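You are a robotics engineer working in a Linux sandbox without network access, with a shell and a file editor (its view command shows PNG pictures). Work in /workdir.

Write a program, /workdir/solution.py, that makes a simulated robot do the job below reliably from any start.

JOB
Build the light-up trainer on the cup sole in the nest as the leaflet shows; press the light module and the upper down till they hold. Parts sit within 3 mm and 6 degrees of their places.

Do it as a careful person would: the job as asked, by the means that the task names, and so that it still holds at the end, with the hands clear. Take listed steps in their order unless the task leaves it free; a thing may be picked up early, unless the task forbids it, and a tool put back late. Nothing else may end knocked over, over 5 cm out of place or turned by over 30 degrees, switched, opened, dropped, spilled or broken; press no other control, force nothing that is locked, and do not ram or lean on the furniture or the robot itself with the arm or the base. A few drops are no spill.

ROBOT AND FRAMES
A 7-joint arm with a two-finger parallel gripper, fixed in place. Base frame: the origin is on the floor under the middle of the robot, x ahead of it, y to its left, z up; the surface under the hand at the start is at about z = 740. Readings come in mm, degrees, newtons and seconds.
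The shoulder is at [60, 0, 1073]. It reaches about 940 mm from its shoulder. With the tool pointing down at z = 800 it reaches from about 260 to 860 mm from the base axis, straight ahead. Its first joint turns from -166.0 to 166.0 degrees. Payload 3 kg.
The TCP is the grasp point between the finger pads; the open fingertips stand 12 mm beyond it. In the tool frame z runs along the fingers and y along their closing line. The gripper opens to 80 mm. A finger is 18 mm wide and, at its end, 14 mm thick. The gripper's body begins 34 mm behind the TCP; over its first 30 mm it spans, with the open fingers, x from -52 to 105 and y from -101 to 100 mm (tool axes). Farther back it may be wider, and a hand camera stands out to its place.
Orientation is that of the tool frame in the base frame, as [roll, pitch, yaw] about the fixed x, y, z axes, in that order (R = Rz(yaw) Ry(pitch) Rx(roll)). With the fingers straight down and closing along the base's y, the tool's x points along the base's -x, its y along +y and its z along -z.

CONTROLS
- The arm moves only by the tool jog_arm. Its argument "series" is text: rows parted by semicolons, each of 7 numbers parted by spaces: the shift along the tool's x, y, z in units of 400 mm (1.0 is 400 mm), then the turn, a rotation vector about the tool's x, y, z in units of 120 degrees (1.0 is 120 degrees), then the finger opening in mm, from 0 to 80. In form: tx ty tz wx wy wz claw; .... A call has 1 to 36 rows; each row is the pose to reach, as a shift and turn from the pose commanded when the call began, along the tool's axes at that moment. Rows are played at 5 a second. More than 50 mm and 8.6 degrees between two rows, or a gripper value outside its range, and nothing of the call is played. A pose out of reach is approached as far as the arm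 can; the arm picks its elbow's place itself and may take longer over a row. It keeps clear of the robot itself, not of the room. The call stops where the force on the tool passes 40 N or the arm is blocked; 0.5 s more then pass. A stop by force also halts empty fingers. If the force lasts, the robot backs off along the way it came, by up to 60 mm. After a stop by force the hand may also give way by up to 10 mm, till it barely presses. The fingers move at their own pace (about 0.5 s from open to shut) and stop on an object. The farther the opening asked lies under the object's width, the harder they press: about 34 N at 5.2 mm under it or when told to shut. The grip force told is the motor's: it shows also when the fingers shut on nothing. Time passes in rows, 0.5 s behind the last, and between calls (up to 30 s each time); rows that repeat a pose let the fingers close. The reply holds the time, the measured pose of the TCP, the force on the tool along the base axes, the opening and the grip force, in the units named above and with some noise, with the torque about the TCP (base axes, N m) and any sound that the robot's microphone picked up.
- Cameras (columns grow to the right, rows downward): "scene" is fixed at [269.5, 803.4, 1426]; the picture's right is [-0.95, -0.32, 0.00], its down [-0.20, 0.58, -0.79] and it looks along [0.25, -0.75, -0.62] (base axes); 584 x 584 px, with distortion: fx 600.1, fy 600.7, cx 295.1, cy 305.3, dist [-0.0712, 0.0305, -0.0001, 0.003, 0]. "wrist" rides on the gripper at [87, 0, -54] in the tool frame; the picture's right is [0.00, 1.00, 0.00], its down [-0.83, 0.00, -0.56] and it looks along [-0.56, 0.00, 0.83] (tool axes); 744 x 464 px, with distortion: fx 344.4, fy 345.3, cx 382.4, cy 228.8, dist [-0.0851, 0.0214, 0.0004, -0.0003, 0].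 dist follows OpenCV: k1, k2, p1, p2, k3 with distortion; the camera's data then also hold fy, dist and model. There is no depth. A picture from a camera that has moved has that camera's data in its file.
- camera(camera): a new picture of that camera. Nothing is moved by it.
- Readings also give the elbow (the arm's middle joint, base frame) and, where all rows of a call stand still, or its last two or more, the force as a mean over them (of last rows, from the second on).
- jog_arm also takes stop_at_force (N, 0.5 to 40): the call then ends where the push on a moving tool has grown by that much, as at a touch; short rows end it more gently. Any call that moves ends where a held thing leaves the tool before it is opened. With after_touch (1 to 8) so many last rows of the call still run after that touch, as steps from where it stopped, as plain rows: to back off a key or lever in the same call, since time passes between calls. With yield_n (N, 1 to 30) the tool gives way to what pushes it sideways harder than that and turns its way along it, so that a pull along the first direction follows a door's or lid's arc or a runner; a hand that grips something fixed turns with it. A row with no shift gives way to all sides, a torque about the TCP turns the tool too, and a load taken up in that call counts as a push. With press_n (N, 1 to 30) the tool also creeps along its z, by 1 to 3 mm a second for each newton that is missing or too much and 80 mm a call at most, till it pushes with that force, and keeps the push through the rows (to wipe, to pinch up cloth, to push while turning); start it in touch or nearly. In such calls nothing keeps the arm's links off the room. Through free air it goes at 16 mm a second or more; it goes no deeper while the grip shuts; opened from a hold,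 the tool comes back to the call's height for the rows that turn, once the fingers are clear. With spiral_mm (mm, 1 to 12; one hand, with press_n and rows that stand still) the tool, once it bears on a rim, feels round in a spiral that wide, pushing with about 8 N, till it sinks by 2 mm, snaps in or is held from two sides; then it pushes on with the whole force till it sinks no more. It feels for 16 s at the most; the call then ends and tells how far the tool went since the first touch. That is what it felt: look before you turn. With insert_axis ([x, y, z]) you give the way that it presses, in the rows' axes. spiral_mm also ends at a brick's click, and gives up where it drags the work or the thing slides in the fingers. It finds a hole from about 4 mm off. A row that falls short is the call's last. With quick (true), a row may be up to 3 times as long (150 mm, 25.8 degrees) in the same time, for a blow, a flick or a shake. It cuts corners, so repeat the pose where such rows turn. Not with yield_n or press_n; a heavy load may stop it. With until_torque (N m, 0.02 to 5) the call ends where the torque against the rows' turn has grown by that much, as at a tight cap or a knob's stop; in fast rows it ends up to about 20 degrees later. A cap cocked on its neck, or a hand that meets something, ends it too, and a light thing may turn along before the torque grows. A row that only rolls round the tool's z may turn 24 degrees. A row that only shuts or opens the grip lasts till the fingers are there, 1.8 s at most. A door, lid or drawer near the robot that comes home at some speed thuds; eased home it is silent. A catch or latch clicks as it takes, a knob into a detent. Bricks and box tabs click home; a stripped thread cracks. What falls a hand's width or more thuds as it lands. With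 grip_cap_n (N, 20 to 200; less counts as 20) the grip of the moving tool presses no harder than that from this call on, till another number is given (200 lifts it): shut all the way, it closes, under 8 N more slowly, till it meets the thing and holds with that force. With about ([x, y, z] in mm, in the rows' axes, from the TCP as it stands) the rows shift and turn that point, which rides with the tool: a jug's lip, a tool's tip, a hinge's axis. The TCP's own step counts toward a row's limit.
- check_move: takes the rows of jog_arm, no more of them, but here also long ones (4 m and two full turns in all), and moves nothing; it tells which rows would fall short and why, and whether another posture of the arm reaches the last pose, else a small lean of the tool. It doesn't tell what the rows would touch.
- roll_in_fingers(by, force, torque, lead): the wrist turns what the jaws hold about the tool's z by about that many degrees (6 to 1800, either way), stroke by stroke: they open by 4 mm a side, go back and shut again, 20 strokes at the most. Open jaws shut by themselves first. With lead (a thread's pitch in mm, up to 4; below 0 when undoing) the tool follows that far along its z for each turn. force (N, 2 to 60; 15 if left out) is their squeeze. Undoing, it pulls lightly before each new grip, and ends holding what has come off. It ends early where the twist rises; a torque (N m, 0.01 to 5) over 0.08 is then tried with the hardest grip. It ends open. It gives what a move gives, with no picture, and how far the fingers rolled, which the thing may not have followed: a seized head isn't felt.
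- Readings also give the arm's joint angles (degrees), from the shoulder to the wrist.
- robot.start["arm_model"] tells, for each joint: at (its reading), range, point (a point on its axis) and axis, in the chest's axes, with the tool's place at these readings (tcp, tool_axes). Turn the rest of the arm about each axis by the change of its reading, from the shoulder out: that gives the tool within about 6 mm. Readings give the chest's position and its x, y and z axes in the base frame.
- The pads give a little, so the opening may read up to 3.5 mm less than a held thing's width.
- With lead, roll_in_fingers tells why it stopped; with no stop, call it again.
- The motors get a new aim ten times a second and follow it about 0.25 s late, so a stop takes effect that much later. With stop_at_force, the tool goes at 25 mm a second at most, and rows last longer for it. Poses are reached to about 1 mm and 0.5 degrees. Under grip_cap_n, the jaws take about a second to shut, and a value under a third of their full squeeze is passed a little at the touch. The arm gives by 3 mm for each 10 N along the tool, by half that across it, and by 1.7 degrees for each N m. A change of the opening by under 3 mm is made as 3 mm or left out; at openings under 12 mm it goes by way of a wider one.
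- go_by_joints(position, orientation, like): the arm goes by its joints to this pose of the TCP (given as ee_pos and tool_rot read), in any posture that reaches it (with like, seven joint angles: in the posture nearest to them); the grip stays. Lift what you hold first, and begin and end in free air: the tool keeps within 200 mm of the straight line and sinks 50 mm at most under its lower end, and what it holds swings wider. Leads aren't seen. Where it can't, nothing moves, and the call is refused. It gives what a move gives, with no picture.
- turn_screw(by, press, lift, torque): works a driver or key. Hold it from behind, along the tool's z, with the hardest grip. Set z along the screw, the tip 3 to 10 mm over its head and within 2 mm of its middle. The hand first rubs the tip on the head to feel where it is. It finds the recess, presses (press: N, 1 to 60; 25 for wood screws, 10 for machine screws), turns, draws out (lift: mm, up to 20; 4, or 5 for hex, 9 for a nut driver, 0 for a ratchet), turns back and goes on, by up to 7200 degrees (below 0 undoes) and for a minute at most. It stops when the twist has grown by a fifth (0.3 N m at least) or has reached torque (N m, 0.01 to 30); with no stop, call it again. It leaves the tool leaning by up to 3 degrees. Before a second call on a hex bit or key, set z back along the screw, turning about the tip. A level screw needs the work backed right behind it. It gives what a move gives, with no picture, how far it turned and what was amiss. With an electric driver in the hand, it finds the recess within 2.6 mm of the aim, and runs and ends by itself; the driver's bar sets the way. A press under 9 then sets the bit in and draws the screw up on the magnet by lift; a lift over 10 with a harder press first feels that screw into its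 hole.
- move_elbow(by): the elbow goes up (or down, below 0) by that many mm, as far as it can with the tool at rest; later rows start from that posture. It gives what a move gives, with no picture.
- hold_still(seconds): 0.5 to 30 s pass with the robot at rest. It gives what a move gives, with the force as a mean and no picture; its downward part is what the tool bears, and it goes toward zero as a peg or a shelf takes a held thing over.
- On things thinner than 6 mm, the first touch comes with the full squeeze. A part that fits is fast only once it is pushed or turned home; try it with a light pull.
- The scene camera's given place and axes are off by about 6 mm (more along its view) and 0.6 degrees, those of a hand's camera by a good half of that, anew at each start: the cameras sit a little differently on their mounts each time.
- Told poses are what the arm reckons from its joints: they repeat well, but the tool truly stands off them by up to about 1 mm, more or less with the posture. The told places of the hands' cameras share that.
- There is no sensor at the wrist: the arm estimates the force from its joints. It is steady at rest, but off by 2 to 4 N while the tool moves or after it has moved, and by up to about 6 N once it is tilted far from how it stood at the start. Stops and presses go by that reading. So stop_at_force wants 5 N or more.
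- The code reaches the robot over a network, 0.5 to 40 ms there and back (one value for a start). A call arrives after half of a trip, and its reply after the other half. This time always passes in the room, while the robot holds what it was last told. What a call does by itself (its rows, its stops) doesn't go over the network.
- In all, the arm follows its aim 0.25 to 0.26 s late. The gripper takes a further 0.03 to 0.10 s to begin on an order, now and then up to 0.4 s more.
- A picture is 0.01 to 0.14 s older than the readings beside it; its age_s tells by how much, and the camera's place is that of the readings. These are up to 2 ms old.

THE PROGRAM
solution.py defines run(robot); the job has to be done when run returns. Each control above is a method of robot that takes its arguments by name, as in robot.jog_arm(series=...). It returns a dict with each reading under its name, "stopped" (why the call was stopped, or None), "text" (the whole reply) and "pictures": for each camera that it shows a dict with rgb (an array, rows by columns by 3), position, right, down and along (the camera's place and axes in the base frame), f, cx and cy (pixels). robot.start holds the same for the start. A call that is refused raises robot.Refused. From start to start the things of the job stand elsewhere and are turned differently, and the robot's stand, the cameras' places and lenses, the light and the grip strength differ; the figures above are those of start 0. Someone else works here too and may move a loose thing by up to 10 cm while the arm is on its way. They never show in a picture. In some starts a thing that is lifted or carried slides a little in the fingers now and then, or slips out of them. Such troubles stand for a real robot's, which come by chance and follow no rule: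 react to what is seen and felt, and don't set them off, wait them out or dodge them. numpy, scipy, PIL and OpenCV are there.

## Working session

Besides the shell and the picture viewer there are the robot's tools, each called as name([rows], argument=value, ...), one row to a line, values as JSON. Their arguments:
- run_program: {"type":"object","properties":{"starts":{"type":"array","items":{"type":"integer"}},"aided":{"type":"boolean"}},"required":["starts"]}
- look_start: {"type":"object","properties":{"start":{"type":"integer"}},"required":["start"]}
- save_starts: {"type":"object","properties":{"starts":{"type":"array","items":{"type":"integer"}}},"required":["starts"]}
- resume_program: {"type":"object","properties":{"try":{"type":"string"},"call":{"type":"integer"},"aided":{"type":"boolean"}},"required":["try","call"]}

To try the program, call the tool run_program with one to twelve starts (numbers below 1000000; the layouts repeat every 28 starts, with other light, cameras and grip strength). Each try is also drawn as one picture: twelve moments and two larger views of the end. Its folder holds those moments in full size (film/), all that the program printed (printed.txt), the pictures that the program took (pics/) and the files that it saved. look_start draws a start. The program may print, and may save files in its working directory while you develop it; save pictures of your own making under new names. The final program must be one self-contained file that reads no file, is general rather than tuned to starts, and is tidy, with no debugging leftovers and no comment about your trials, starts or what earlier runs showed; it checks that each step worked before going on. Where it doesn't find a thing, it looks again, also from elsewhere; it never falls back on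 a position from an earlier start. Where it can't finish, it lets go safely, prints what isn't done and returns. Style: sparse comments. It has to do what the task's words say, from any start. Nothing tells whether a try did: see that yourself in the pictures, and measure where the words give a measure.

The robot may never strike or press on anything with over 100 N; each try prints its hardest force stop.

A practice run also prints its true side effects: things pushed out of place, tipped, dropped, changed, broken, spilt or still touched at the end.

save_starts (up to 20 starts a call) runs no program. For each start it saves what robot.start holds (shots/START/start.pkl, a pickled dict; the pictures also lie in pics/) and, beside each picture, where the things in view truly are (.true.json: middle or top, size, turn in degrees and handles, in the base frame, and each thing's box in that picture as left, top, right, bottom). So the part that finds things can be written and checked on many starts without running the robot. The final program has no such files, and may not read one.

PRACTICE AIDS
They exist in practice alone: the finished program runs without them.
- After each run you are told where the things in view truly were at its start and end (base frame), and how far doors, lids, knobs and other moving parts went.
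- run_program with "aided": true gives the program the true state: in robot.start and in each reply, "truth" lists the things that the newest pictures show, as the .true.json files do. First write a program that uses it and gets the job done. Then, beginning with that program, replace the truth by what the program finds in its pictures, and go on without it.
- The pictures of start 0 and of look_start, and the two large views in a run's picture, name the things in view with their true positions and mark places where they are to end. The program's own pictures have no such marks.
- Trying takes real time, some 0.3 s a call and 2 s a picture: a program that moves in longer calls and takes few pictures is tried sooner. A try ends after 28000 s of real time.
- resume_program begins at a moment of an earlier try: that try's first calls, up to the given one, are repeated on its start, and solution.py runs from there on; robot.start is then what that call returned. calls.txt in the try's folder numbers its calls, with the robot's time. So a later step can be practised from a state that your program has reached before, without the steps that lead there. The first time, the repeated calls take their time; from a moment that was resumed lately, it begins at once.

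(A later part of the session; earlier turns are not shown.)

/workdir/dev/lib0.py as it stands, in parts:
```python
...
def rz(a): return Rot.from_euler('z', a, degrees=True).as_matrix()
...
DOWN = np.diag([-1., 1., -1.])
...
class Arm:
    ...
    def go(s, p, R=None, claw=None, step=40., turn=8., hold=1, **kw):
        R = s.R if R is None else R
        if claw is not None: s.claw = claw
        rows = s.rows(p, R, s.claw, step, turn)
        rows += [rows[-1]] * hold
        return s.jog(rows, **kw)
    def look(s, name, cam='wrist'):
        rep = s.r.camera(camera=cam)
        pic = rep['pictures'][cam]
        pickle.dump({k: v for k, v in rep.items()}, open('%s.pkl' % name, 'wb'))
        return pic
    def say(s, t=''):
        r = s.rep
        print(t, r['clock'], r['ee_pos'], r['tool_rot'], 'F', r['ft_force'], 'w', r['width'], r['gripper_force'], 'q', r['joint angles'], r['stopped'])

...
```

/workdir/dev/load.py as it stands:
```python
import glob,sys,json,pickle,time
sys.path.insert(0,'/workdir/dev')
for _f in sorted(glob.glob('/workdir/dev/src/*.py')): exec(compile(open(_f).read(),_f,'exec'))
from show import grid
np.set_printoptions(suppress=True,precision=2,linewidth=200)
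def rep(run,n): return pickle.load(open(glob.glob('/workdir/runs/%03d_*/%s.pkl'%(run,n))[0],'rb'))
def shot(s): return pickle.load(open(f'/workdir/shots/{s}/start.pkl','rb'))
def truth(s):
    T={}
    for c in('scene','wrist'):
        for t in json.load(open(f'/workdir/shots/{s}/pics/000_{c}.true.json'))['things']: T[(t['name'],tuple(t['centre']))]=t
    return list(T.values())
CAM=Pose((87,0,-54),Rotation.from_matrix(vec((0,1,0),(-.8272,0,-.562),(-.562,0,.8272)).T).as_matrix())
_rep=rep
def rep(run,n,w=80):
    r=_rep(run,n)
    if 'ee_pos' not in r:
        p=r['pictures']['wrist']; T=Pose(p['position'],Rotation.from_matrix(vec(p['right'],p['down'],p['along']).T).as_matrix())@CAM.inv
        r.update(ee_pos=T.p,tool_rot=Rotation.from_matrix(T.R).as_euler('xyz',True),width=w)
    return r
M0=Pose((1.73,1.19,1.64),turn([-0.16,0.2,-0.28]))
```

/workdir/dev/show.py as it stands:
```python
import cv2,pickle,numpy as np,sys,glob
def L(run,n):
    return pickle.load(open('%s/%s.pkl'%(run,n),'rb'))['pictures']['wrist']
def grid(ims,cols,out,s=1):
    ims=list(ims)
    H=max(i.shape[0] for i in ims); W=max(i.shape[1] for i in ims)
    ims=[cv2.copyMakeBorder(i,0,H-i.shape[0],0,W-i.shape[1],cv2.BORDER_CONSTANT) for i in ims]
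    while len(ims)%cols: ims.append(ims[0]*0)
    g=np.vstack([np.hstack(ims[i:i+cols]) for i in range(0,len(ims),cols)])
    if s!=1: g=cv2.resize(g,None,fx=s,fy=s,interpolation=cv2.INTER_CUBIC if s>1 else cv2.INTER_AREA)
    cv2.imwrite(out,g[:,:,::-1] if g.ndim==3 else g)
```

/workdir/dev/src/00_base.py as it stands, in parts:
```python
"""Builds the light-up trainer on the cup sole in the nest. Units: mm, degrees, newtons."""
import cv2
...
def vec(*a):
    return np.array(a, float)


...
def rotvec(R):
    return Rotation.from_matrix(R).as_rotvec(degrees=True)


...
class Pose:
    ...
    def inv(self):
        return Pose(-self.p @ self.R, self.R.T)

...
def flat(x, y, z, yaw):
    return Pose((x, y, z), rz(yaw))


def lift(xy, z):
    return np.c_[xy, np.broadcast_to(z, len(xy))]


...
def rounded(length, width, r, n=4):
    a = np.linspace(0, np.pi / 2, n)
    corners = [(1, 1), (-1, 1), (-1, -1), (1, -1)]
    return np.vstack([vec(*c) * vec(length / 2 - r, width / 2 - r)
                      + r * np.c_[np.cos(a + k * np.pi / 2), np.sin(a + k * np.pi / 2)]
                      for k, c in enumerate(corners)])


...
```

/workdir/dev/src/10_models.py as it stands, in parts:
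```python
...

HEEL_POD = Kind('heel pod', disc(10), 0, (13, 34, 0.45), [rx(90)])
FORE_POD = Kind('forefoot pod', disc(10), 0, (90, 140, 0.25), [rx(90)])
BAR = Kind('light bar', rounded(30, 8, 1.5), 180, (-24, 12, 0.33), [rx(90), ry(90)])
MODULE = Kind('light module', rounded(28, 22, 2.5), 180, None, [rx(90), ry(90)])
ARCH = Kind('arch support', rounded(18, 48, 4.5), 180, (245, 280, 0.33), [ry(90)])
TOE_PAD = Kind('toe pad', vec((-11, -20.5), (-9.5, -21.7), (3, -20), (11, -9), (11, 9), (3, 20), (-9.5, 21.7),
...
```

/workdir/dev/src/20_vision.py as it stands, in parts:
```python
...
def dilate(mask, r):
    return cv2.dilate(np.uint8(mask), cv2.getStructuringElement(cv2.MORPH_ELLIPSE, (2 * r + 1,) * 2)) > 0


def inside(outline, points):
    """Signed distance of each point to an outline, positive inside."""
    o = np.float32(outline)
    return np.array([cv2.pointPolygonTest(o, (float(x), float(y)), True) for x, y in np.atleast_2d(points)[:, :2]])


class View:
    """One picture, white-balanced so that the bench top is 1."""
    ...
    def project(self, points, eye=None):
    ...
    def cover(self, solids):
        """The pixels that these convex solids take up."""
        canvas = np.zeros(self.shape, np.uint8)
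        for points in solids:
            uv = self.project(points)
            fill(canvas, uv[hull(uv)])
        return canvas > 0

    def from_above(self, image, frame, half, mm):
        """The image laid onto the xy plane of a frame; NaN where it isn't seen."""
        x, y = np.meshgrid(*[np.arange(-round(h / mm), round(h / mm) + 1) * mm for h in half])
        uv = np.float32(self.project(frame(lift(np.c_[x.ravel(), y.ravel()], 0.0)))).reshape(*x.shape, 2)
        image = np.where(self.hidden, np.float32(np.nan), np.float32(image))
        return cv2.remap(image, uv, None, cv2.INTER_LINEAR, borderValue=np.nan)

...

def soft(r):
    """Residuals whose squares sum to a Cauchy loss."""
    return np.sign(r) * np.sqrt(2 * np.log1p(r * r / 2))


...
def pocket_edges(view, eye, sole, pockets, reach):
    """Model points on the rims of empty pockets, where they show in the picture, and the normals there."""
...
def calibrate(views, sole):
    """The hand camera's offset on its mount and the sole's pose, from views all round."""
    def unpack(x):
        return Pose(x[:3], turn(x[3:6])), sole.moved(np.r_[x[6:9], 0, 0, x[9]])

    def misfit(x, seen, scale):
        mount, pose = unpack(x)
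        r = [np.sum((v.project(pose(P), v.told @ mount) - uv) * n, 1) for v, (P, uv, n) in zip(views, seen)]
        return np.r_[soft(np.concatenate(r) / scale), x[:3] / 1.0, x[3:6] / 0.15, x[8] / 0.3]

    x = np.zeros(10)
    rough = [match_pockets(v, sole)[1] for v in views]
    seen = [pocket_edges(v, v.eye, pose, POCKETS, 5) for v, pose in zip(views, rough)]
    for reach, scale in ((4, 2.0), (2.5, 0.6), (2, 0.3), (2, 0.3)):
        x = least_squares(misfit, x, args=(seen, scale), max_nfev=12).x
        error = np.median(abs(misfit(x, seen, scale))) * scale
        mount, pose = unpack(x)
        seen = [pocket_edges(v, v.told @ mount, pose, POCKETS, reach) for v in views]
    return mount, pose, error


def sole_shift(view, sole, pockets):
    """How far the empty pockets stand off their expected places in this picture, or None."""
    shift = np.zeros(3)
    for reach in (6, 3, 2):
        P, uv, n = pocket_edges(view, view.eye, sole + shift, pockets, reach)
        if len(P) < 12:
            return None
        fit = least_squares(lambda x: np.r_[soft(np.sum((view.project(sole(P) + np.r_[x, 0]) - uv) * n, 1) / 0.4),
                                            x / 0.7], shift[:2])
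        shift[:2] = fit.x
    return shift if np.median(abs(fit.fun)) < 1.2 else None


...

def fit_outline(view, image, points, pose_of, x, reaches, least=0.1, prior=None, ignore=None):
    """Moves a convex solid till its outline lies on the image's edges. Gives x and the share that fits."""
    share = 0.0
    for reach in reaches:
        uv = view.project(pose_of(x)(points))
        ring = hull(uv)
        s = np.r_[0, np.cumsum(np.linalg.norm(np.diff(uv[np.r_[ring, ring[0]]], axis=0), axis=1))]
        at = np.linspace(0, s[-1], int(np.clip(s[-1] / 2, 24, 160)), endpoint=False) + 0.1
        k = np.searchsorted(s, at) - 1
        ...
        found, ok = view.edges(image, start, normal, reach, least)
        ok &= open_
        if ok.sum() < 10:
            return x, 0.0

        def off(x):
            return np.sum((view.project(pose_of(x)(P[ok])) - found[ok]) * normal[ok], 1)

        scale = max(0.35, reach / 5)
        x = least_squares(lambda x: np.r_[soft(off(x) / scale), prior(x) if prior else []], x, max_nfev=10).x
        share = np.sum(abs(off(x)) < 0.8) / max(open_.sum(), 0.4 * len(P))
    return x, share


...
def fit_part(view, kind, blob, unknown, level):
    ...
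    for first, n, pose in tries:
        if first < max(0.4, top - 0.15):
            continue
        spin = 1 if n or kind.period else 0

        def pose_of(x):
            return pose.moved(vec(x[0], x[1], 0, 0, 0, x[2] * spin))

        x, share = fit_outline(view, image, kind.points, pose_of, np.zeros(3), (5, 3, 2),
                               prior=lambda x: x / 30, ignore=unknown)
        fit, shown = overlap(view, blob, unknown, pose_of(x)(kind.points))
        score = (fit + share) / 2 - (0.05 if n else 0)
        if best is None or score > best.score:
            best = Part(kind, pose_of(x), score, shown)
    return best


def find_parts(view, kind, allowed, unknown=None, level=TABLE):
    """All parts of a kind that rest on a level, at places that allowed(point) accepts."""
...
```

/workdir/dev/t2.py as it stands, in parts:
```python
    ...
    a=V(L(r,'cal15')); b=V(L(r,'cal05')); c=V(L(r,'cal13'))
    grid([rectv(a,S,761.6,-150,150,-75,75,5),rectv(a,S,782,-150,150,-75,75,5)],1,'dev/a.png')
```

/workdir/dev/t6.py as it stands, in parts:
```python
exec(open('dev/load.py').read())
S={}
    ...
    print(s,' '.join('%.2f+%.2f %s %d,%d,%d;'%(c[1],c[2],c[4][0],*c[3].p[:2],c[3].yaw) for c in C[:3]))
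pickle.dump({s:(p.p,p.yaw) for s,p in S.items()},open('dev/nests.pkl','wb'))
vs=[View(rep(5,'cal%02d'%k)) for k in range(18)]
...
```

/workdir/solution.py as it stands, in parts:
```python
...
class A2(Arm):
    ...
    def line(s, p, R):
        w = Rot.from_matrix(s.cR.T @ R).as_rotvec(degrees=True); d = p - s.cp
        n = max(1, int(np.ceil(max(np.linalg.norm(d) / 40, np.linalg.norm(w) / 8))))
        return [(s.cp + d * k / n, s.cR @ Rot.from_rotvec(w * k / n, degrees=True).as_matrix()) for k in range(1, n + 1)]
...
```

```bash
cd /workdir; python3 - <<'E'
import re
s=open('dev/src/20_vision.py').read()
s=s.replace('''def soft(r):
    """Residuals whose squares sum to a Cauchy loss."""
    return np.sign(r) * np.sqrt(2 * np.log1p(r * r / 2))
''','''def solve(misfit, x, scale, spread, rounds=4):
    """Robust Gauss-Newton. Residuals are weighed against `scale`, and x is drawn to 0 against `spread`."""
    x = np.array(x, float)
    stiff = np.ones(len(x)) / np.square(spread)
    for _ in range(rounds):
        r = misfit(x)
        J = np.array([(misfit(x + step) - r) / 0.01 for step in 0.01 * np.eye(len(x))])
        Jw = J / (scale ** 2 + r * r / 2)
        x -= np.linalg.solve(Jw @ J.T + np.diag(stiff), Jw @ r + stiff * x)
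    return x
''')
s=s.replace('''    def misfit(x, seen, scale):
        mount, pose = unpack(x)
        r = [np.sum((v.project(pose(P), v.told @ mount) - uv) * n, 1) for v, (P, uv, n) in zip(views, seen)]
        return np.r_[soft(np.concatenate(r) / scale), x[:3] / 1.0, x[3:6] / 0.15, x[8] / 0.3]
''','''    def misfit(x):
        mount, pose = unpack(x)
        return np.concatenate([np.sum((v.project(pose(P), v.told @ mount) - uv) * n, 1)
                               for v, (P, uv, n) in zip(views, seen)])
''')
s=s.replace('''    for reach, scale in ((4, 2.0), (2.5, 0.6), (2, 0.3), (2, 0.3)):
        x = least_squares(misfit, x, args=(seen, scale), max_nfev=12).x
        error = np.median(abs(misfit(x, seen, scale))) * scale
''','''    for reach, scale in ((4, 3.0), (2.5, 0.8), (2, 0.4), (2, 0.4)):
        x = solve(misfit, x, scale, (1, 1, 1, 0.15, 0.15, 0.15, 20, 20, 0.2, 5), 6)
        error = np.median(abs(misfit(x)))
''')
s=s.replace('''    shift = np.zeros(3)
    for reach in (6, 3, 2):
        P, uv, n = pocket_edges(view, view.eye, sole + shift, pockets, reach)
        if len(P) < 12:
            return None
        fit = least_squares(lambda x: np.r_[soft(np.sum((view.project(sole(P) + np.r_[x, 0]) - uv) * n, 1) / 0.4),
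                                            x / 0.7], shift[:2])
        shift[:2] = fit.x
    return shift if np.median(abs(fit.fun)) < 1.2 else None
''','''    def misfit(x):
        return np.sum((view.project(sole(P) + np.r_[x, 0]) - uv) * n, 1)

    x = np.zeros(2)
    for reach in (6, 3, 2):
        P, uv, n = pocket_edges(view, view.eye, sole + np.r_[x, 0], pockets, reach)
        if len(P) < 12:
            return None
        x = solve(misfit, x, reach / 5, 0.7)
    return np.r_[x, 0] if np.median(abs(misfit(x))) < 0.5 else None
''')
s=s.replace("reaches, least=0.1, prior=None, ignore=None)","spread, reaches, least=0.1, ignore=None)")
s=s.replace('''        scale = max(0.35, reach / 5)
        x = least_squares(lambda x: np.r_[soft(off(x) / scale), prior(x) if prior else []], x, max_nfev=10).x
''','''        x = solve(off, x, max(0.4, reach / 4), spread, 3)
''')
s=s.replace('''np.zeros(3), (5, 3, 2),
                               prior=lambda x: x / 30, ignore=unknown)''','''np.zeros(3), 30, (5, 3, 2), ignore=unknown)''')
open('dev/src/20_vision.py','w').write(s)
E
sed -i '/least_squares/d' dev/src/00_base.py
cat > dev/t7.py <<'E'
exec(open('dev/load.py').read())
vs=[View(rep(5,'cal%02d'%k)) for k in range(18)]
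so=flat(607,46,761.6,-90)
for sel in (range(18),(0,4,8,12),(0,5,8,13),(1,4,9,12,15),(4,8,13,15),(0,4,8,15),(2,6,10,15),(0,4,8,14,15)):
    t=time.time(); m,p,e=calibrate([vs[k] for k in sel],so); print(sel,m.p,rotvec(m.R),p.p,round(p.yaw,2),round(e,3),round(time.time()-t,1))
S=pickle.load(open('dev/nests.pkl','rb')); ims=[]; allp=[]
col={'heel pod':(255,120,0),'forefoot pod':(0,200,0),'light bar':(255,0,0),'light module':(0,0,0),'arch support':(130,0,255),'toe pad':(220,200,0),'midsole':(0,100,255),'lasted upper':(255,0,255)}
can=np.full((700,1300,3),255,np.uint8)
px=lambda q:np.int32(np.atleast_2d(q)[:,:2]*[1,-1]+[650,350])
for s in range(28):
    F=flat(*S[s][0],round(S[s][1]/45)*45)
    for t in truth(s):
        if t['name']=='cup sole': F.p[:2]=t['centre'][:2]
    for t in truth(s):
        if t['name'] not in col: continue
        P=F.inv@flat(*t['centre'],t['yaw']); z=t['size']
        o=rounded(z[0],z[2] if t['name']=='lasted upper' else z[1],3)
        cv2.polylines(can,[px(P(lift(o,0.)))],True,col[t['name']],1)
        if z[0]<100: allp.append((np.hypot(t['centre'][0]-60,t['centre'][1]),s,t['name'],P.p[:2]))
    cv2.circle(can,tuple(px(F.inv(vec(60,0,0)))[0].tolist()),4,(0,0,0),-1)
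    v=View(shot(s),'scene'); F.p[2]=740
    im=np.dstack([np.nan_to_num(v.from_above(v.rgb[...,c],F,(650,420),3.)) for c in range(3)])[::-1]
    im=np.ascontiguousarray(np.uint8(np.clip(im*190,0,255)))
    for y in (200,250,300): cv2.line(im,(0,int((420-y)/3)),(440,int((420-y)/3)),(255,0,0),1)
    cv2.putText(im,str(s),(5,270),0,.7,(255,0,0),2); ims.append(im)
cv2.polylines(can,[px(NEST_PLATE)],True,(0,0,0),2)
for x in range(-600,601,100):
    for y in range(-300,301,100): cv2.circle(can,(x+650,350-y),2,(0,0,0),-1)
grid([can],1,'dev/a.png'); grid(ims[:16],4,'dev/b.png')
allp.sort(key=lambda a:-a[0]); print([(round(a[0]),a[1],a[2]) for a in allp[:25]], allp[-1])
E
python3 dev/t7.py
```

```text
range(0, 18) [1.38 1.2  1.41] [-0.16  0.37 -0.54] [609.77  47.67 761.52] -89.65 0.187 2.6
(0, 4, 8, 12) [2.   1.16 1.36] [-0.2   0.04 -0.04] [609.77  47.71 761.55] -90.24 0.221 0.5
(0, 5, 8, 13) [2.34 1.38 1.32] [-0.13 -0.08 -0.04] [609.84  47.72 761.6 ] -90.28 0.151 0.8
(1, 4, 9, 12, 15) [1.35 1.3  1.22] [-0.16  0.36 -0.51] [609.69  47.65 761.67] -89.68 0.135 1.0
(4, 8, 13, 15) [1.87 1.55 1.2 ] [-0.09  0.24 -0.7 ] [609.76  47.73 761.73] -89.52 0.127 0.9
(0, 4, 8, 15) [1.43 1.56 1.12] [-0.12  0.37 -0.58] [609.83  47.74 761.79] -89.62 0.159 0.9
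(2, 6, 10, 15) [1.88 1.74 1.32] [-0.07  0.18 -0.31] [609.86  47.63 761.62] -89.94 0.12 0.8
(0, 4, 8, 14, 15) [1.47 1.66 1.2 ] [-0.06  0.35 -0.56] [609.8   47.74 761.69] -89.65 0.144 1.0
[(883, 12, 'arch support'), (876, 15, 'heel pod'), (870, 20, 'light bar'), (852, 27, 'light bar'), (846, 24, 'toe pad'), (843, 7, 'heel pod'), (843, 14, 'heel pod'), (838, 22, 'light bar'), (830, 18, 'heel pod'), (829, 2, 'arch support'), (828, 17, 'forefoot pod'), (825, 5, 'arch support'), (824, 12, 'heel pod'), (823, 13, 'heel pod'), (821, 15, 'arch support'), (816, 26, 'light bar'), (816, 24, 'heel pod'), (813, 8, 'toe pad'), (813, 7, 'toe pad'), (811, 1, 'toe pad'), (810, 8, 'heel pod'), (808, 27, 'arch support'), (808, 3, 'heel pod'), (807, 9, 'forefoot pod'), (804, 15, 'heel pod')] (np.float64(300.10831378020833), 19, 'heel pod', array([ 194., -267.]))
```

View /workdir/dev/a.png

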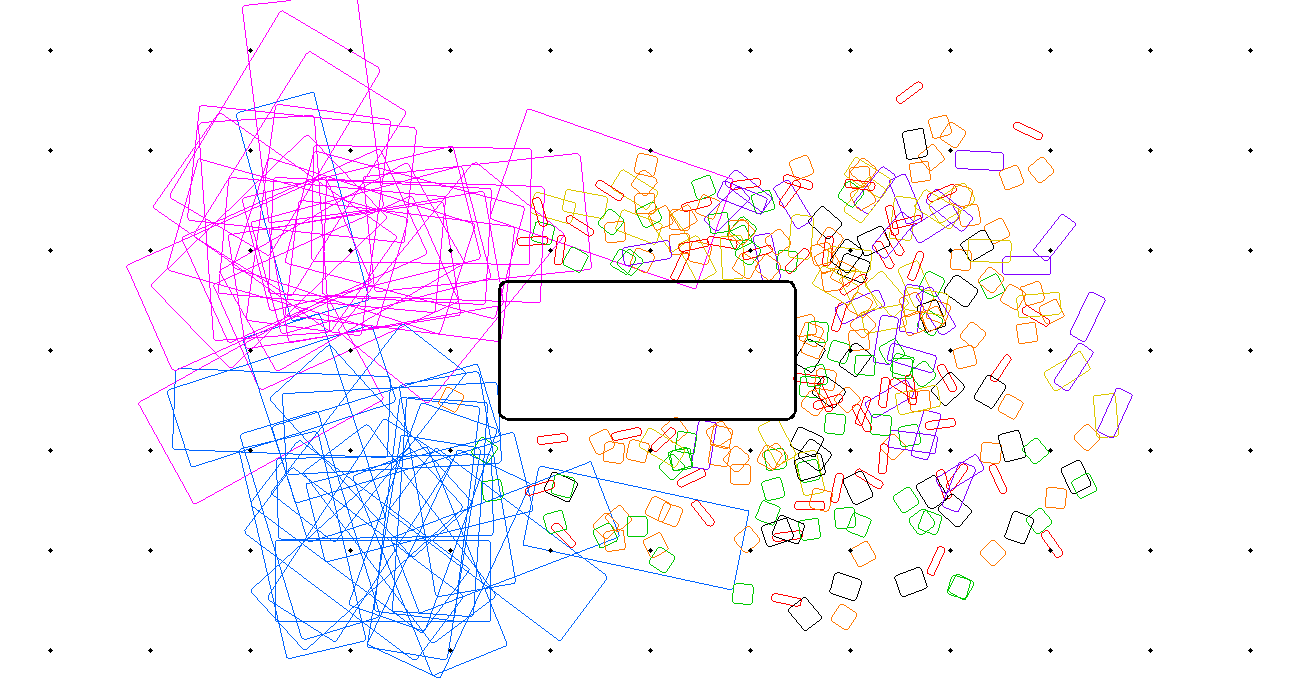

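View /workdir/dev/b.png

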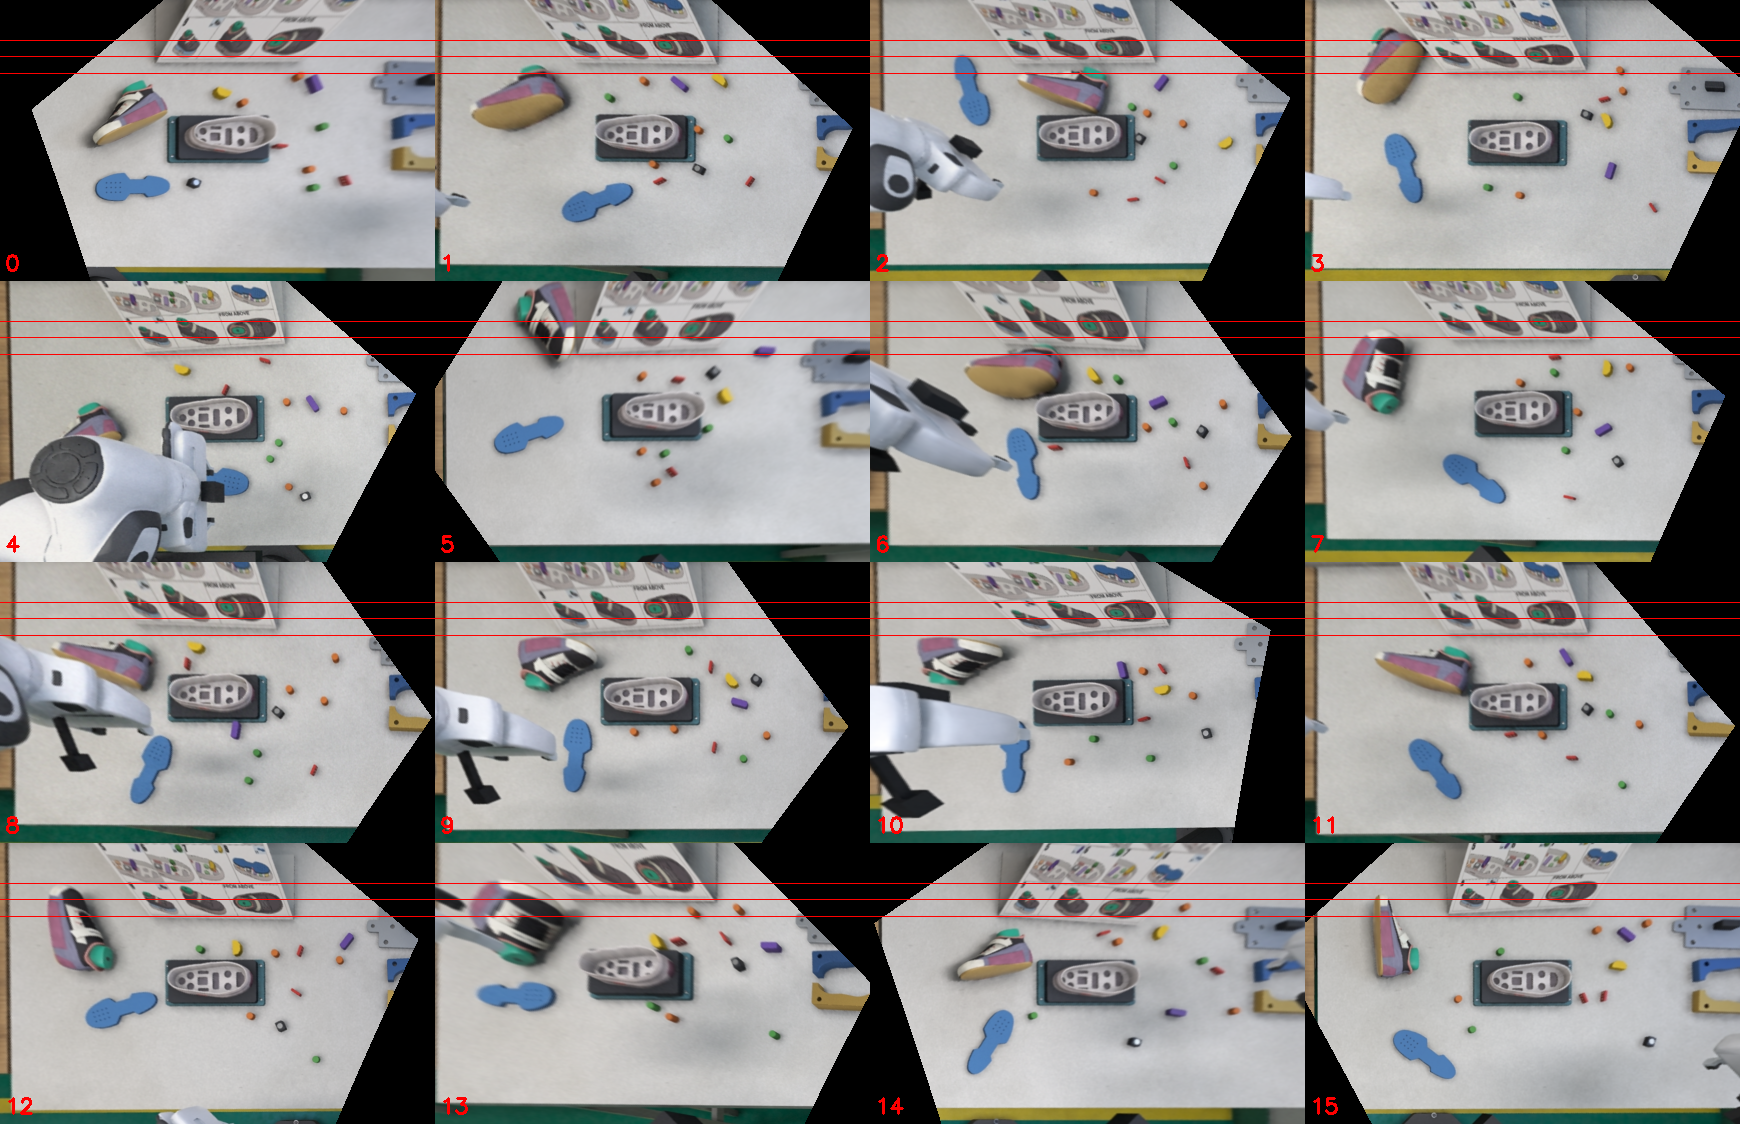

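```bash
cd /workdir; cat > dev/t8.py <<'E'
exec(open('dev/load.py').read())
sole=flat(609.77,47.65,761.6,-90)
def allowed(p):
    q=sole.inv(p); return inside(NEST_PLATE,q)[0]<0 and -250<q[0]<470 and abs(q[1])<290 and not (q[1]>205 and q[0]<240)
res={}
t=time.time()
for n in ['cal%02d'%k for k in range(18)]+['mod-68','mod22','mod112','mod202','pod','arch','toe','x','bar85','bar-95']:
    r=rep(5,n); v=View(r,mount=M0)
    unk=dilate(v.cover([sole(np.vstack([lift(NEST_PLATE,-21.6),lift(NEST_PLATE,-13),lift(NEST_BLOCK,0)]))]),2)
    for k in KINDS:
        for p in find_parts(v,k,allowed,unk if k is MODULE else None):
            key=(k.name,)+tuple(np.round(p.pose.p[:2]/40).astype(int).tolist())
            res.setdefault(key,[]).append((n,p,np.linalg.norm(p.pose.p-v.eye.p),v))
print(time.time()-t)
for k,L in sorted(res.items()):
    print(k,len(L))
    for n,p,d,v in sorted(L,key=lambda a:a[2])[:5]: print('   ',n,p.pose.p,round(p.pose.yaw,1),round(p.pose.tilt),'%.2f %.2f %d'%(p.score,p.shown,d))
E
python3 dev/t8.py
cat dev/lib0.py > solution.py; cat >> solution.py <<'E'

def run(robot):
    a = Arm(robot)
    c = robot.start['pictures']['scene']
    P = c['position'] + 400 * c['along']
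    print(P)
    P[2] = c['position'][2] - 130
    y0 = np.degrees(np.arctan2(c['along'][1], c['along'][0]))
    for k, yaw in enumerate((y0 - 180, y0 - 90, y0)):
        a.go(P, rz(yaw) @ DOWN, claw=30, hold=2); a.say(); a.look('h%d' % k, 'scene')
E
```

```text
6.633515357971191
('arch support', 19, -6) 7
    arch [ 769.83 -221.9   747.5 ] 112.6 0 0.87 1.00 120
    cal04 [ 769.1 -222.2  747.5] 115.1 0 0.86 0.87 379
    cal03 [ 771.49 -223.23  747.5 ] 112.0 0 0.90 0.80 404
    cal00 [ 767.33 -235.48  749.  ] 44.8 90 0.54 0.76 406
    cal05 [ 770.24 -221.37  747.5 ] 111.2 0 0.75 1.00 413
('forefoot pod', 12, -6) 3
    pod [ 468.28 -221.42  747.5 ] 0.0 0 0.75 1.00 115
    x [ 467.59 -220.42  747.5 ] 0.0 0 0.89 1.00 257
    cal12 [ 466.94 -223.82  747.5 ] 0.0 0 0.90 0.56 370
('forefoot pod', 12, -5) 4
    bar85 [ 467.51 -219.53  747.5 ] 0.0 0 0.98 1.00 194
    cal00 [ 470.26 -216.06  750.  ] 55.4 90 0.68 1.00 384
    cal02 [ 469.56 -218.38  750.  ] 86.4 90 0.77 1.00 392
    cal13 [ 470.66 -219.25  750.  ] 65.5 90 0.79 1.00 396
('forefoot pod', 16, -6) 4
    bar85 [ 645.92 -243.59  747.5 ] 0.0 0 0.92 0.74 240
    x [ 645.09 -244.3   747.5 ] 0.0 0 0.79 1.00 277
    cal00 [ 644.73 -241.97  750.  ] 106.9 90 0.90 0.84 382
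    cal01 [ 644.64 -241.84  750.  ] 106.4 90 0.78 1.00 415
('heel pod', 13, -5) 8
    pod [ 521.73 -208.63  747.5 ] 0.0 0 0.80 1.00 159
    bar85 [ 520.99 -205.96  747.5 ] 0.0 0 0.99 0.87 211
    x [ 520.56 -207.31  747.5 ] 0.0 0 0.83 1.00 264
    cal03 [ 520.85 -210.09  747.5 ] 0.0 0 0.85 0.99 339
    cal00 [ 520.52 -210.12  747.5 ] 0.0 0 0.84 1.00 364
('heel pod', 18, 0) 15
    toe [714.84 -15.59 747.5 ] 0.0 0 0.86 1.00 134
    cal08 [714.65 -15.4  747.5 ] 0.0 0 0.84 0.68 176
    cal15 [714.57 -15.8  747.5 ] 0.0 0 0.80 0.91 206
    cal07 [715.09 -15.57 747.5 ] 0.0 0 0.80 1.00 209
    cal17 [714.75 -15.74 747.5 ] 0.0 0 0.94 1.00 217
('heel pod', 20, -4) 6
    arch [ 791.56 -175.59  747.5 ] 0.0 0 0.98 0.72 133
    cal04 [ 791.22 -175.67  747.5 ] 0.0 0 0.79 1.00 362
    cal03 [ 792.3  -177.03  747.5 ] 0.0 0 0.84 1.00 381
    cal05 [ 791.31 -175.58  747.5 ] 0.0 0 0.92 1.00 397
    cal16 [ 792.37 -176.29  747.5 ] 0.0 0 0.81 1.00 405
('light bar', 12, -8) 3
    x [ 488.62 -312.81  747.5 ] 25.0 0 0.91 1.00 202
    cal02 [ 488.91 -314.23  747.5 ] 30.8 0 0.82 1.00 469
    cal01 [ 488.59 -314.22  747.5 ] 32.4 0 0.75 1.00 494
('light bar', 14, -8) 2
    bar85 [ 569.53 -335.87  747.5 ] 28.7 0 0.69 1.00 134
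    bar-95 [ 576.7  -333.83  747.5 ] 26.8 0 0.57 1.00 152
('light bar', 14, -3) 1
    pod [ 577.07 -132.65  747.5 ] -8.5 0 0.58 0.45 226
('light bar', 15, -3) 8
    cal12 [ 588.49 -124.9   747.5 ] 83.9 0 0.74 0.99 239
    cal16 [ 589.17 -125.68  747.5 ] 85.9 0 0.94 0.82 239
    cal15 [ 588.26 -125.25  747.5 ] 85.0 0 0.78 1.00 243
    cal03 [ 588.82 -125.48  747.5 ] 87.5 0 0.64 1.00 263
    cal05 [ 588.83 -124.67  747.5 ] 85.8 0 0.72 1.00 281
('light module', 12, 3) 14
    mod112 [480.76 123.51 747.5 ] 67.7 0 0.92 1.00 119
    mod22 [481.23 123.52 747.5 ] 67.0 0 0.81 1.00 119
    mod202 [480.53 123.08 747.5 ] 66.9 0 0.90 1.00 119
    mod-68 [481.   123.11 747.5 ] 67.3 0 0.90 1.00 119
    cal07 [480.09 123.71 747.5 ] 67.0 0 0.98 0.71 205
('light module', 16, 7) 1
    cal16 [658.44 269.39 747.5 ] 117.6 0 0.50 1.00 309
('light module', 17, 6) 1
    cal04 [669.05 248.18 747.5 ] 120.0 0 0.53 0.85 273
('toe pad', 18, 1) 1
    cal07 [736.98  42.67 751.  ] 152.8 90 0.65 0.69 226
('toe pad', 19, 1) 14
    toe [741.79  45.32 747.5 ] 159.1 0 0.94 1.00 131
    cal00 [741.7   45.36 747.5 ] 159.0 0 0.93 1.00 203
    cal08 [741.75  45.87 747.5 ] 159.1 0 0.92 1.00 204
    cal15 [741.04  44.1  747.5 ] 168.5 0 0.77 0.75 211
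    cal17 [741.67  45.41 747.5 ] 159.3 0 0.90 1.00 225
```

run_program(starts=[26], aided=true)

```text
start 26: the program ran to its end; ended at 9 s after 6 calls; force stops 0; side effects: none; picture: runs/008_start26/film.png
truly, at the start (base frame, mm): heel pod middle [699.0, 371.0, 747.0], turned 147.0 degrees; heel pod middle [350.0, 315.0, 747.0], turned 52.0 degrees; heel pod middle [715.0, 257.0, 747.0], turned -117.0 degrees; forefoot pod middle [609.0, 289.0, 747.0], turned -124.0 degrees; forefoot pod middle [651.0, 262.0, 747.0], turned 133.0 degrees; light bar middle [775.0, 393.0, 747.0], turned -51.0 degrees; light bar middle [548.0, 562.0, 747.0], turned -78.0 degrees; arch support middle [664.0, 470.0, 747.0], turned -91.0 degrees; toe pad middle [820.0, 255.0, 748.0], turned -136.0 degrees; midsole middle [252.0, 565.0, 744.0], turned -173.0 degrees; light module middle [540.0, 229.0, 747.0], turned -30.0 degrees; lasted upper middle [396.0, 693.0, 774.0], turned -48.0 degrees
truly, at the end (base frame, mm): heel pod middle [699.0, 371.0, 747.0], turned 147.0 degrees; heel pod middle [350.0, 315.0, 747.0], turned 52.0 degrees; heel pod middle [715.0, 257.0, 747.0], turned -117.0 degrees; forefoot pod middle [609.0, 289.0, 747.0], turned -124.0 degrees; forefoot pod middle [651.0, 262.0, 747.0], turned 133.0 degrees; light bar middle [775.0, 393.0, 747.0], turned -51.0 degrees; light bar middle [548.0, 562.0, 747.0], turned -78.0 degrees; arch support middle [664.0, 470.0, 747.0], turned -91.0 degrees; toe pad middle [820.0, 255.0, 748.0], turned -136.0 degrees; midsole middle [252.0, 565.0, 744.0], turned -173.0 degrees; light module middle [540.0, 229.0, 747.0], turned -30.0 degrees; lasted upper middle [396.0, 693.0, 774.0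], turned -48.0 degrees; side ring middle [890.0, -43.0, 750.0], turned -47.0 degrees; side ring middle [959.0, 25.0, 750.0], turned -43.0 degrees
[ 695.56  -26.58 1028.3 ]
 2.8 [695.1, -26.8, 1035.4] [-179.9, 0.0, 115.7] F [0.0, 0.8, -1.5] w 30.2 0.1 q [1.0, 16.9, -3.7, 101.4, 1.2, 61.8, 61.2] None
 6.1 [696.1, -25.8, 1036.0] [-179.9, -0.1, -153.9] F [0.2, 0.3, 0.1] w 30.2 0.0 q [-7.5, 17.0, 5.8, 101.2, -2.1, 61.9, -27.1] None
 9.4 [695.2, -27.0, 1034.9] [-179.9, -0.1, -64.4] F [0.1, 1.3, 0.4] w 30.2 0.1 q [-16.2, 17.3, 15.4, 101.6, -5.2, 61.6, -114.6] None
```

```bash
cd /workdir; ls; ls dev dev/src; wc -l dev/src/*.py; cat dev/src/00_base.py; cat dev/src/10_models.py
```

```text
dev
pics
runs
shots
solution.py
start0
dev:
a.png
b.png
ba.py
ba0.pkl
c.png
geo.py
layouts.txt
lib0.py
load.py
m2.png
m_scene_0.png
m_scene_12.png
m_scene_24.png
m_wrist_0.png
m_wrist_12.png
m_wrist_24.png
mont.py
nests.pkl
show.py
src
t1.py
t2.py
t3.py
t4.py
t5.py
t6.py
t7.py
t8.py

dev/src:
00_base.py
10_models.py
20_vision.py
  125 dev/src/00_base.py
   64 dev/src/10_models.py
  339 dev/src/20_vision.py
  528 total
"""Builds the light-up trainer on the cup sole in the nest. Units: mm, degrees, newtons."""
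import cv2
import numpy as np
from scipy.ndimage import map_coordinates
from scipy.spatial.transform import Rotation

# ---------------------------------------------------------------- geometry

TABLE = 740.0
DOWN = np.diag([-1.0, 1.0, -1.0])
UP = np.array([0.0, 0.0, 1.0])


def vec(*a):
    return np.array(a, float)


def unit(a):
    return a / np.linalg.norm(a, axis=-1, keepdims=True)


def turn(w):
    return Rotation.from_rotvec(w, degrees=True).as_matrix()


def rotvec(R):
    return Rotation.from_matrix(R).as_rotvec(degrees=True)


def rx(a):
    return turn([a, 0, 0])


def ry(a):
    return turn([0, a, 0])


def rz(a):
    return turn([0, 0, a])


def wrap(a, period=360.0):
    return (a + period / 2) % period - period / 2


def heading(v):
    return np.degrees(np.arctan2(v[1], v[0]))


class Pose:
    def __init__(self, p=(0, 0, 0), R=np.eye(3)):
        self.p, self.R = np.array(p, float), np.array(R, float)

    def __call__(self, points):
        return np.asarray(points, float) @ self.R.T + self.p

    def __matmul__(self, other):
        return Pose(self(other.p), self.R @ other.R)

    def __add__(self, shift):
        return Pose(self.p + shift, self.R)

    def __repr__(self):
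        return '(%.1f %.1f %.1f | %.1f %.1f %.1f)' % (*self.p, *Rotation.from_matrix(self.R).as_euler('xyz', True))

    @property
    def inv(self):
        return Pose(-self.p @ self.R, self.R.T)

    @property
    def yaw(self):
        return heading(self.R[:, 0])

    @property
    def tilt(self):
        return np.degrees(np.arccos(np.clip(self.R[2, 2], -1, 1)))

    def moved(self, d):
        """Shifted by d[:3] and turned about its own origin by d[3:], both in the outer frame."""
        return Pose(self.p + d[:3], turn(d[3:]) @ self.R)

    def gap(self, other):
        return np.linalg.norm(self.p - other.p), np.linalg.norm(rotvec(self.R.T @ other.R))


def flat(x, y, z, yaw):
    return Pose((x, y, z), rz(yaw))


def lift(xy, z):
    return np.c_[xy, np.broadcast_to(z, len(xy))]


def disc(r, n=32):
    a = np.arange(n) * 2 * np.pi / n
    return r * np.c_[np.cos(a), np.sin(a)]


def rounded(length, width, r, n=4):
    a = np.linspace(0, np.pi / 2, n)
    corners = [(1, 1), (-1, 1), (-1, -1), (1, -1)]
    return np.vstack([vec(*c) * vec(length / 2 - r, width / 2 - r)
                      + r * np.c_[np.cos(a + k * np.pi / 2), np.sin(a + k * np.pi / 2)]
                      for k, c in enumerate(corners)])


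def grown(outline, by):
    """A counter-clockwise outline with each side moved outward."""
    side = unit(np.roll(outline, -1, 0) - outline)
    n = np.c_[side[:, 1], -side[:, 0]]
    m = n + np.roll(n, 1, 0)
    return outline + by * m / np.sum(m * n, 1, keepdims=True)


def along(outline, spacing):
    """Evenly spaced points of a closed outline, and its direction at each."""
    ring = np.vstack([outline, outline[:1]])
    s = np.r_[0, np.cumsum(np.linalg.norm(np.diff(ring, axis=0), axis=1))]
    n = int(s[-1] / spacing)
    at = (np.arange(n) + 0.5) * s[-1] / n
    k = np.searchsorted(s, at) - 1
    side = unit(ring[k + 1] - ring[k])
    return ring[k] + side * (at - s[k])[:, None], side


# ---------------------------------------------------------------- the kit
# The sole's frame: x to the toe, z up, origin on the floor inside the cup.

FLOOR = 21.6
RIM = 22.0
PART_HEIGHT = 15.0
WALL = vec((-108, 0), (-106, -9), (-100, -17), (-90, -23.5), (-80, -27), (-60, -31), (-40, -34), (-20, -36.5),
           (0, -39), (30, -41), (50, -39.6), (70, -34), (90, -24), (100, -17), (108, -6), (110, 5), (107, 17),
           (100, 27.6), (90, 34), (70, 41), (50, 42.4), (30, 42), (0, 39.5), (-20, 37), (-40, 34), (-60, 31.5),
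           (-80, 27), (-90, 23.5), (-100, 17), (-106, 9))
NEST_BLOCK = rounded(252, 122, 8) + (-2.7, 0)
NEST_PLATE = rounded(296, 138, 8) + (-3, 0)


def prism(outline, height, bevel):
    h = height / 2
    inner = grown(outline, -bevel)
    return np.vstack([lift(inner, -h), lift(outline, bevel - h), lift(outline, h - bevel), lift(inner, h)])


class Kind:
    """A small part: a prism with its origin in its middle. `period` is the turn that maps it onto itself."""

    def __init__(self, name, outline, period, hue, rests):
        self.name, self.outline, self.period, self.hue = name, outline, period, hue
        self.points = prism(outline, PART_HEIGHT, 0.8)
        self.rests = [np.eye(3)] + rests

    def resting(self, R):
        return -(self.points @ R.T)[:, 2].min()


HEEL_POD = Kind('heel pod', disc(10), 0, (13, 34, 0.45), [rx(90)])
FORE_POD = Kind('forefoot pod', disc(10), 0, (90, 140, 0.25), [rx(90)])
BAR = Kind('light bar', rounded(30, 8, 1.5), 180, (-24, 12, 0.33), [rx(90), ry(90)])
MODULE = Kind('light module', rounded(28, 22, 2.5), 180, None, [rx(90), ry(90)])
ARCH = Kind('arch support', rounded(18, 48, 4.5), 180, (245, 280, 0.33), [ry(90)])
TOE_PAD = Kind('toe pad', vec((-11, -20.5), (-9.5, -21.7), (3, -20), (11, -9), (11, 9), (3, 20), (-9.5, 21.7),
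                              (-11, 20.5)), 360, (41, 58, 0.56), [ry(-90), ry(90)])
KINDS = [HEEL_POD, BAR, MODULE, ARCH, FORE_POD, TOE_PAD]


class Pocket:
    def __init__(self, kind, x, y):
        self.kind, self.at = kind, vec(x, y)
        self.outline = grown(kind.outline, 0.5 if kind.period else 0.42) + self.at


POCKETS = [Pocket(HEEL_POD, -89.1, 0), Pocket(HEEL_POD, -64.05, 15.5), Pocket(HEEL_POD, -64.05, -15.55),
           Pocket(BAR, -27, 25), Pocket(BAR, -27, -25), Pocket(MODULE, -29, 0), Pocket(ARCH, 9, 0),
           Pocket(FORE_POD, 44, 20.05), Pocket(FORE_POD, 44, -15.95), Pocket(TOE_PAD, 80.05, 4.1)]


def box(x0, x1, y0, y1, z0, z1):
    return vec(*[(x, y, z) for x in (x0, x1) for y in (y0, y1) for z in (z0, z1)])


def finger_hulls(width):
    """Convex pieces of the two fingers in the tool frame."""
    pad = box(-9, 9, -1, 14, -6, 12)
    shank = np.vstack([box(-9, 9, 8, 15, -6, -6), box(-11, 11, 6, 27, -45, -26)])
    return [(piece + (0, width / 2, 0)) * (1, side, 1) for piece in (pad, shank) for side in (1, -1)]
```

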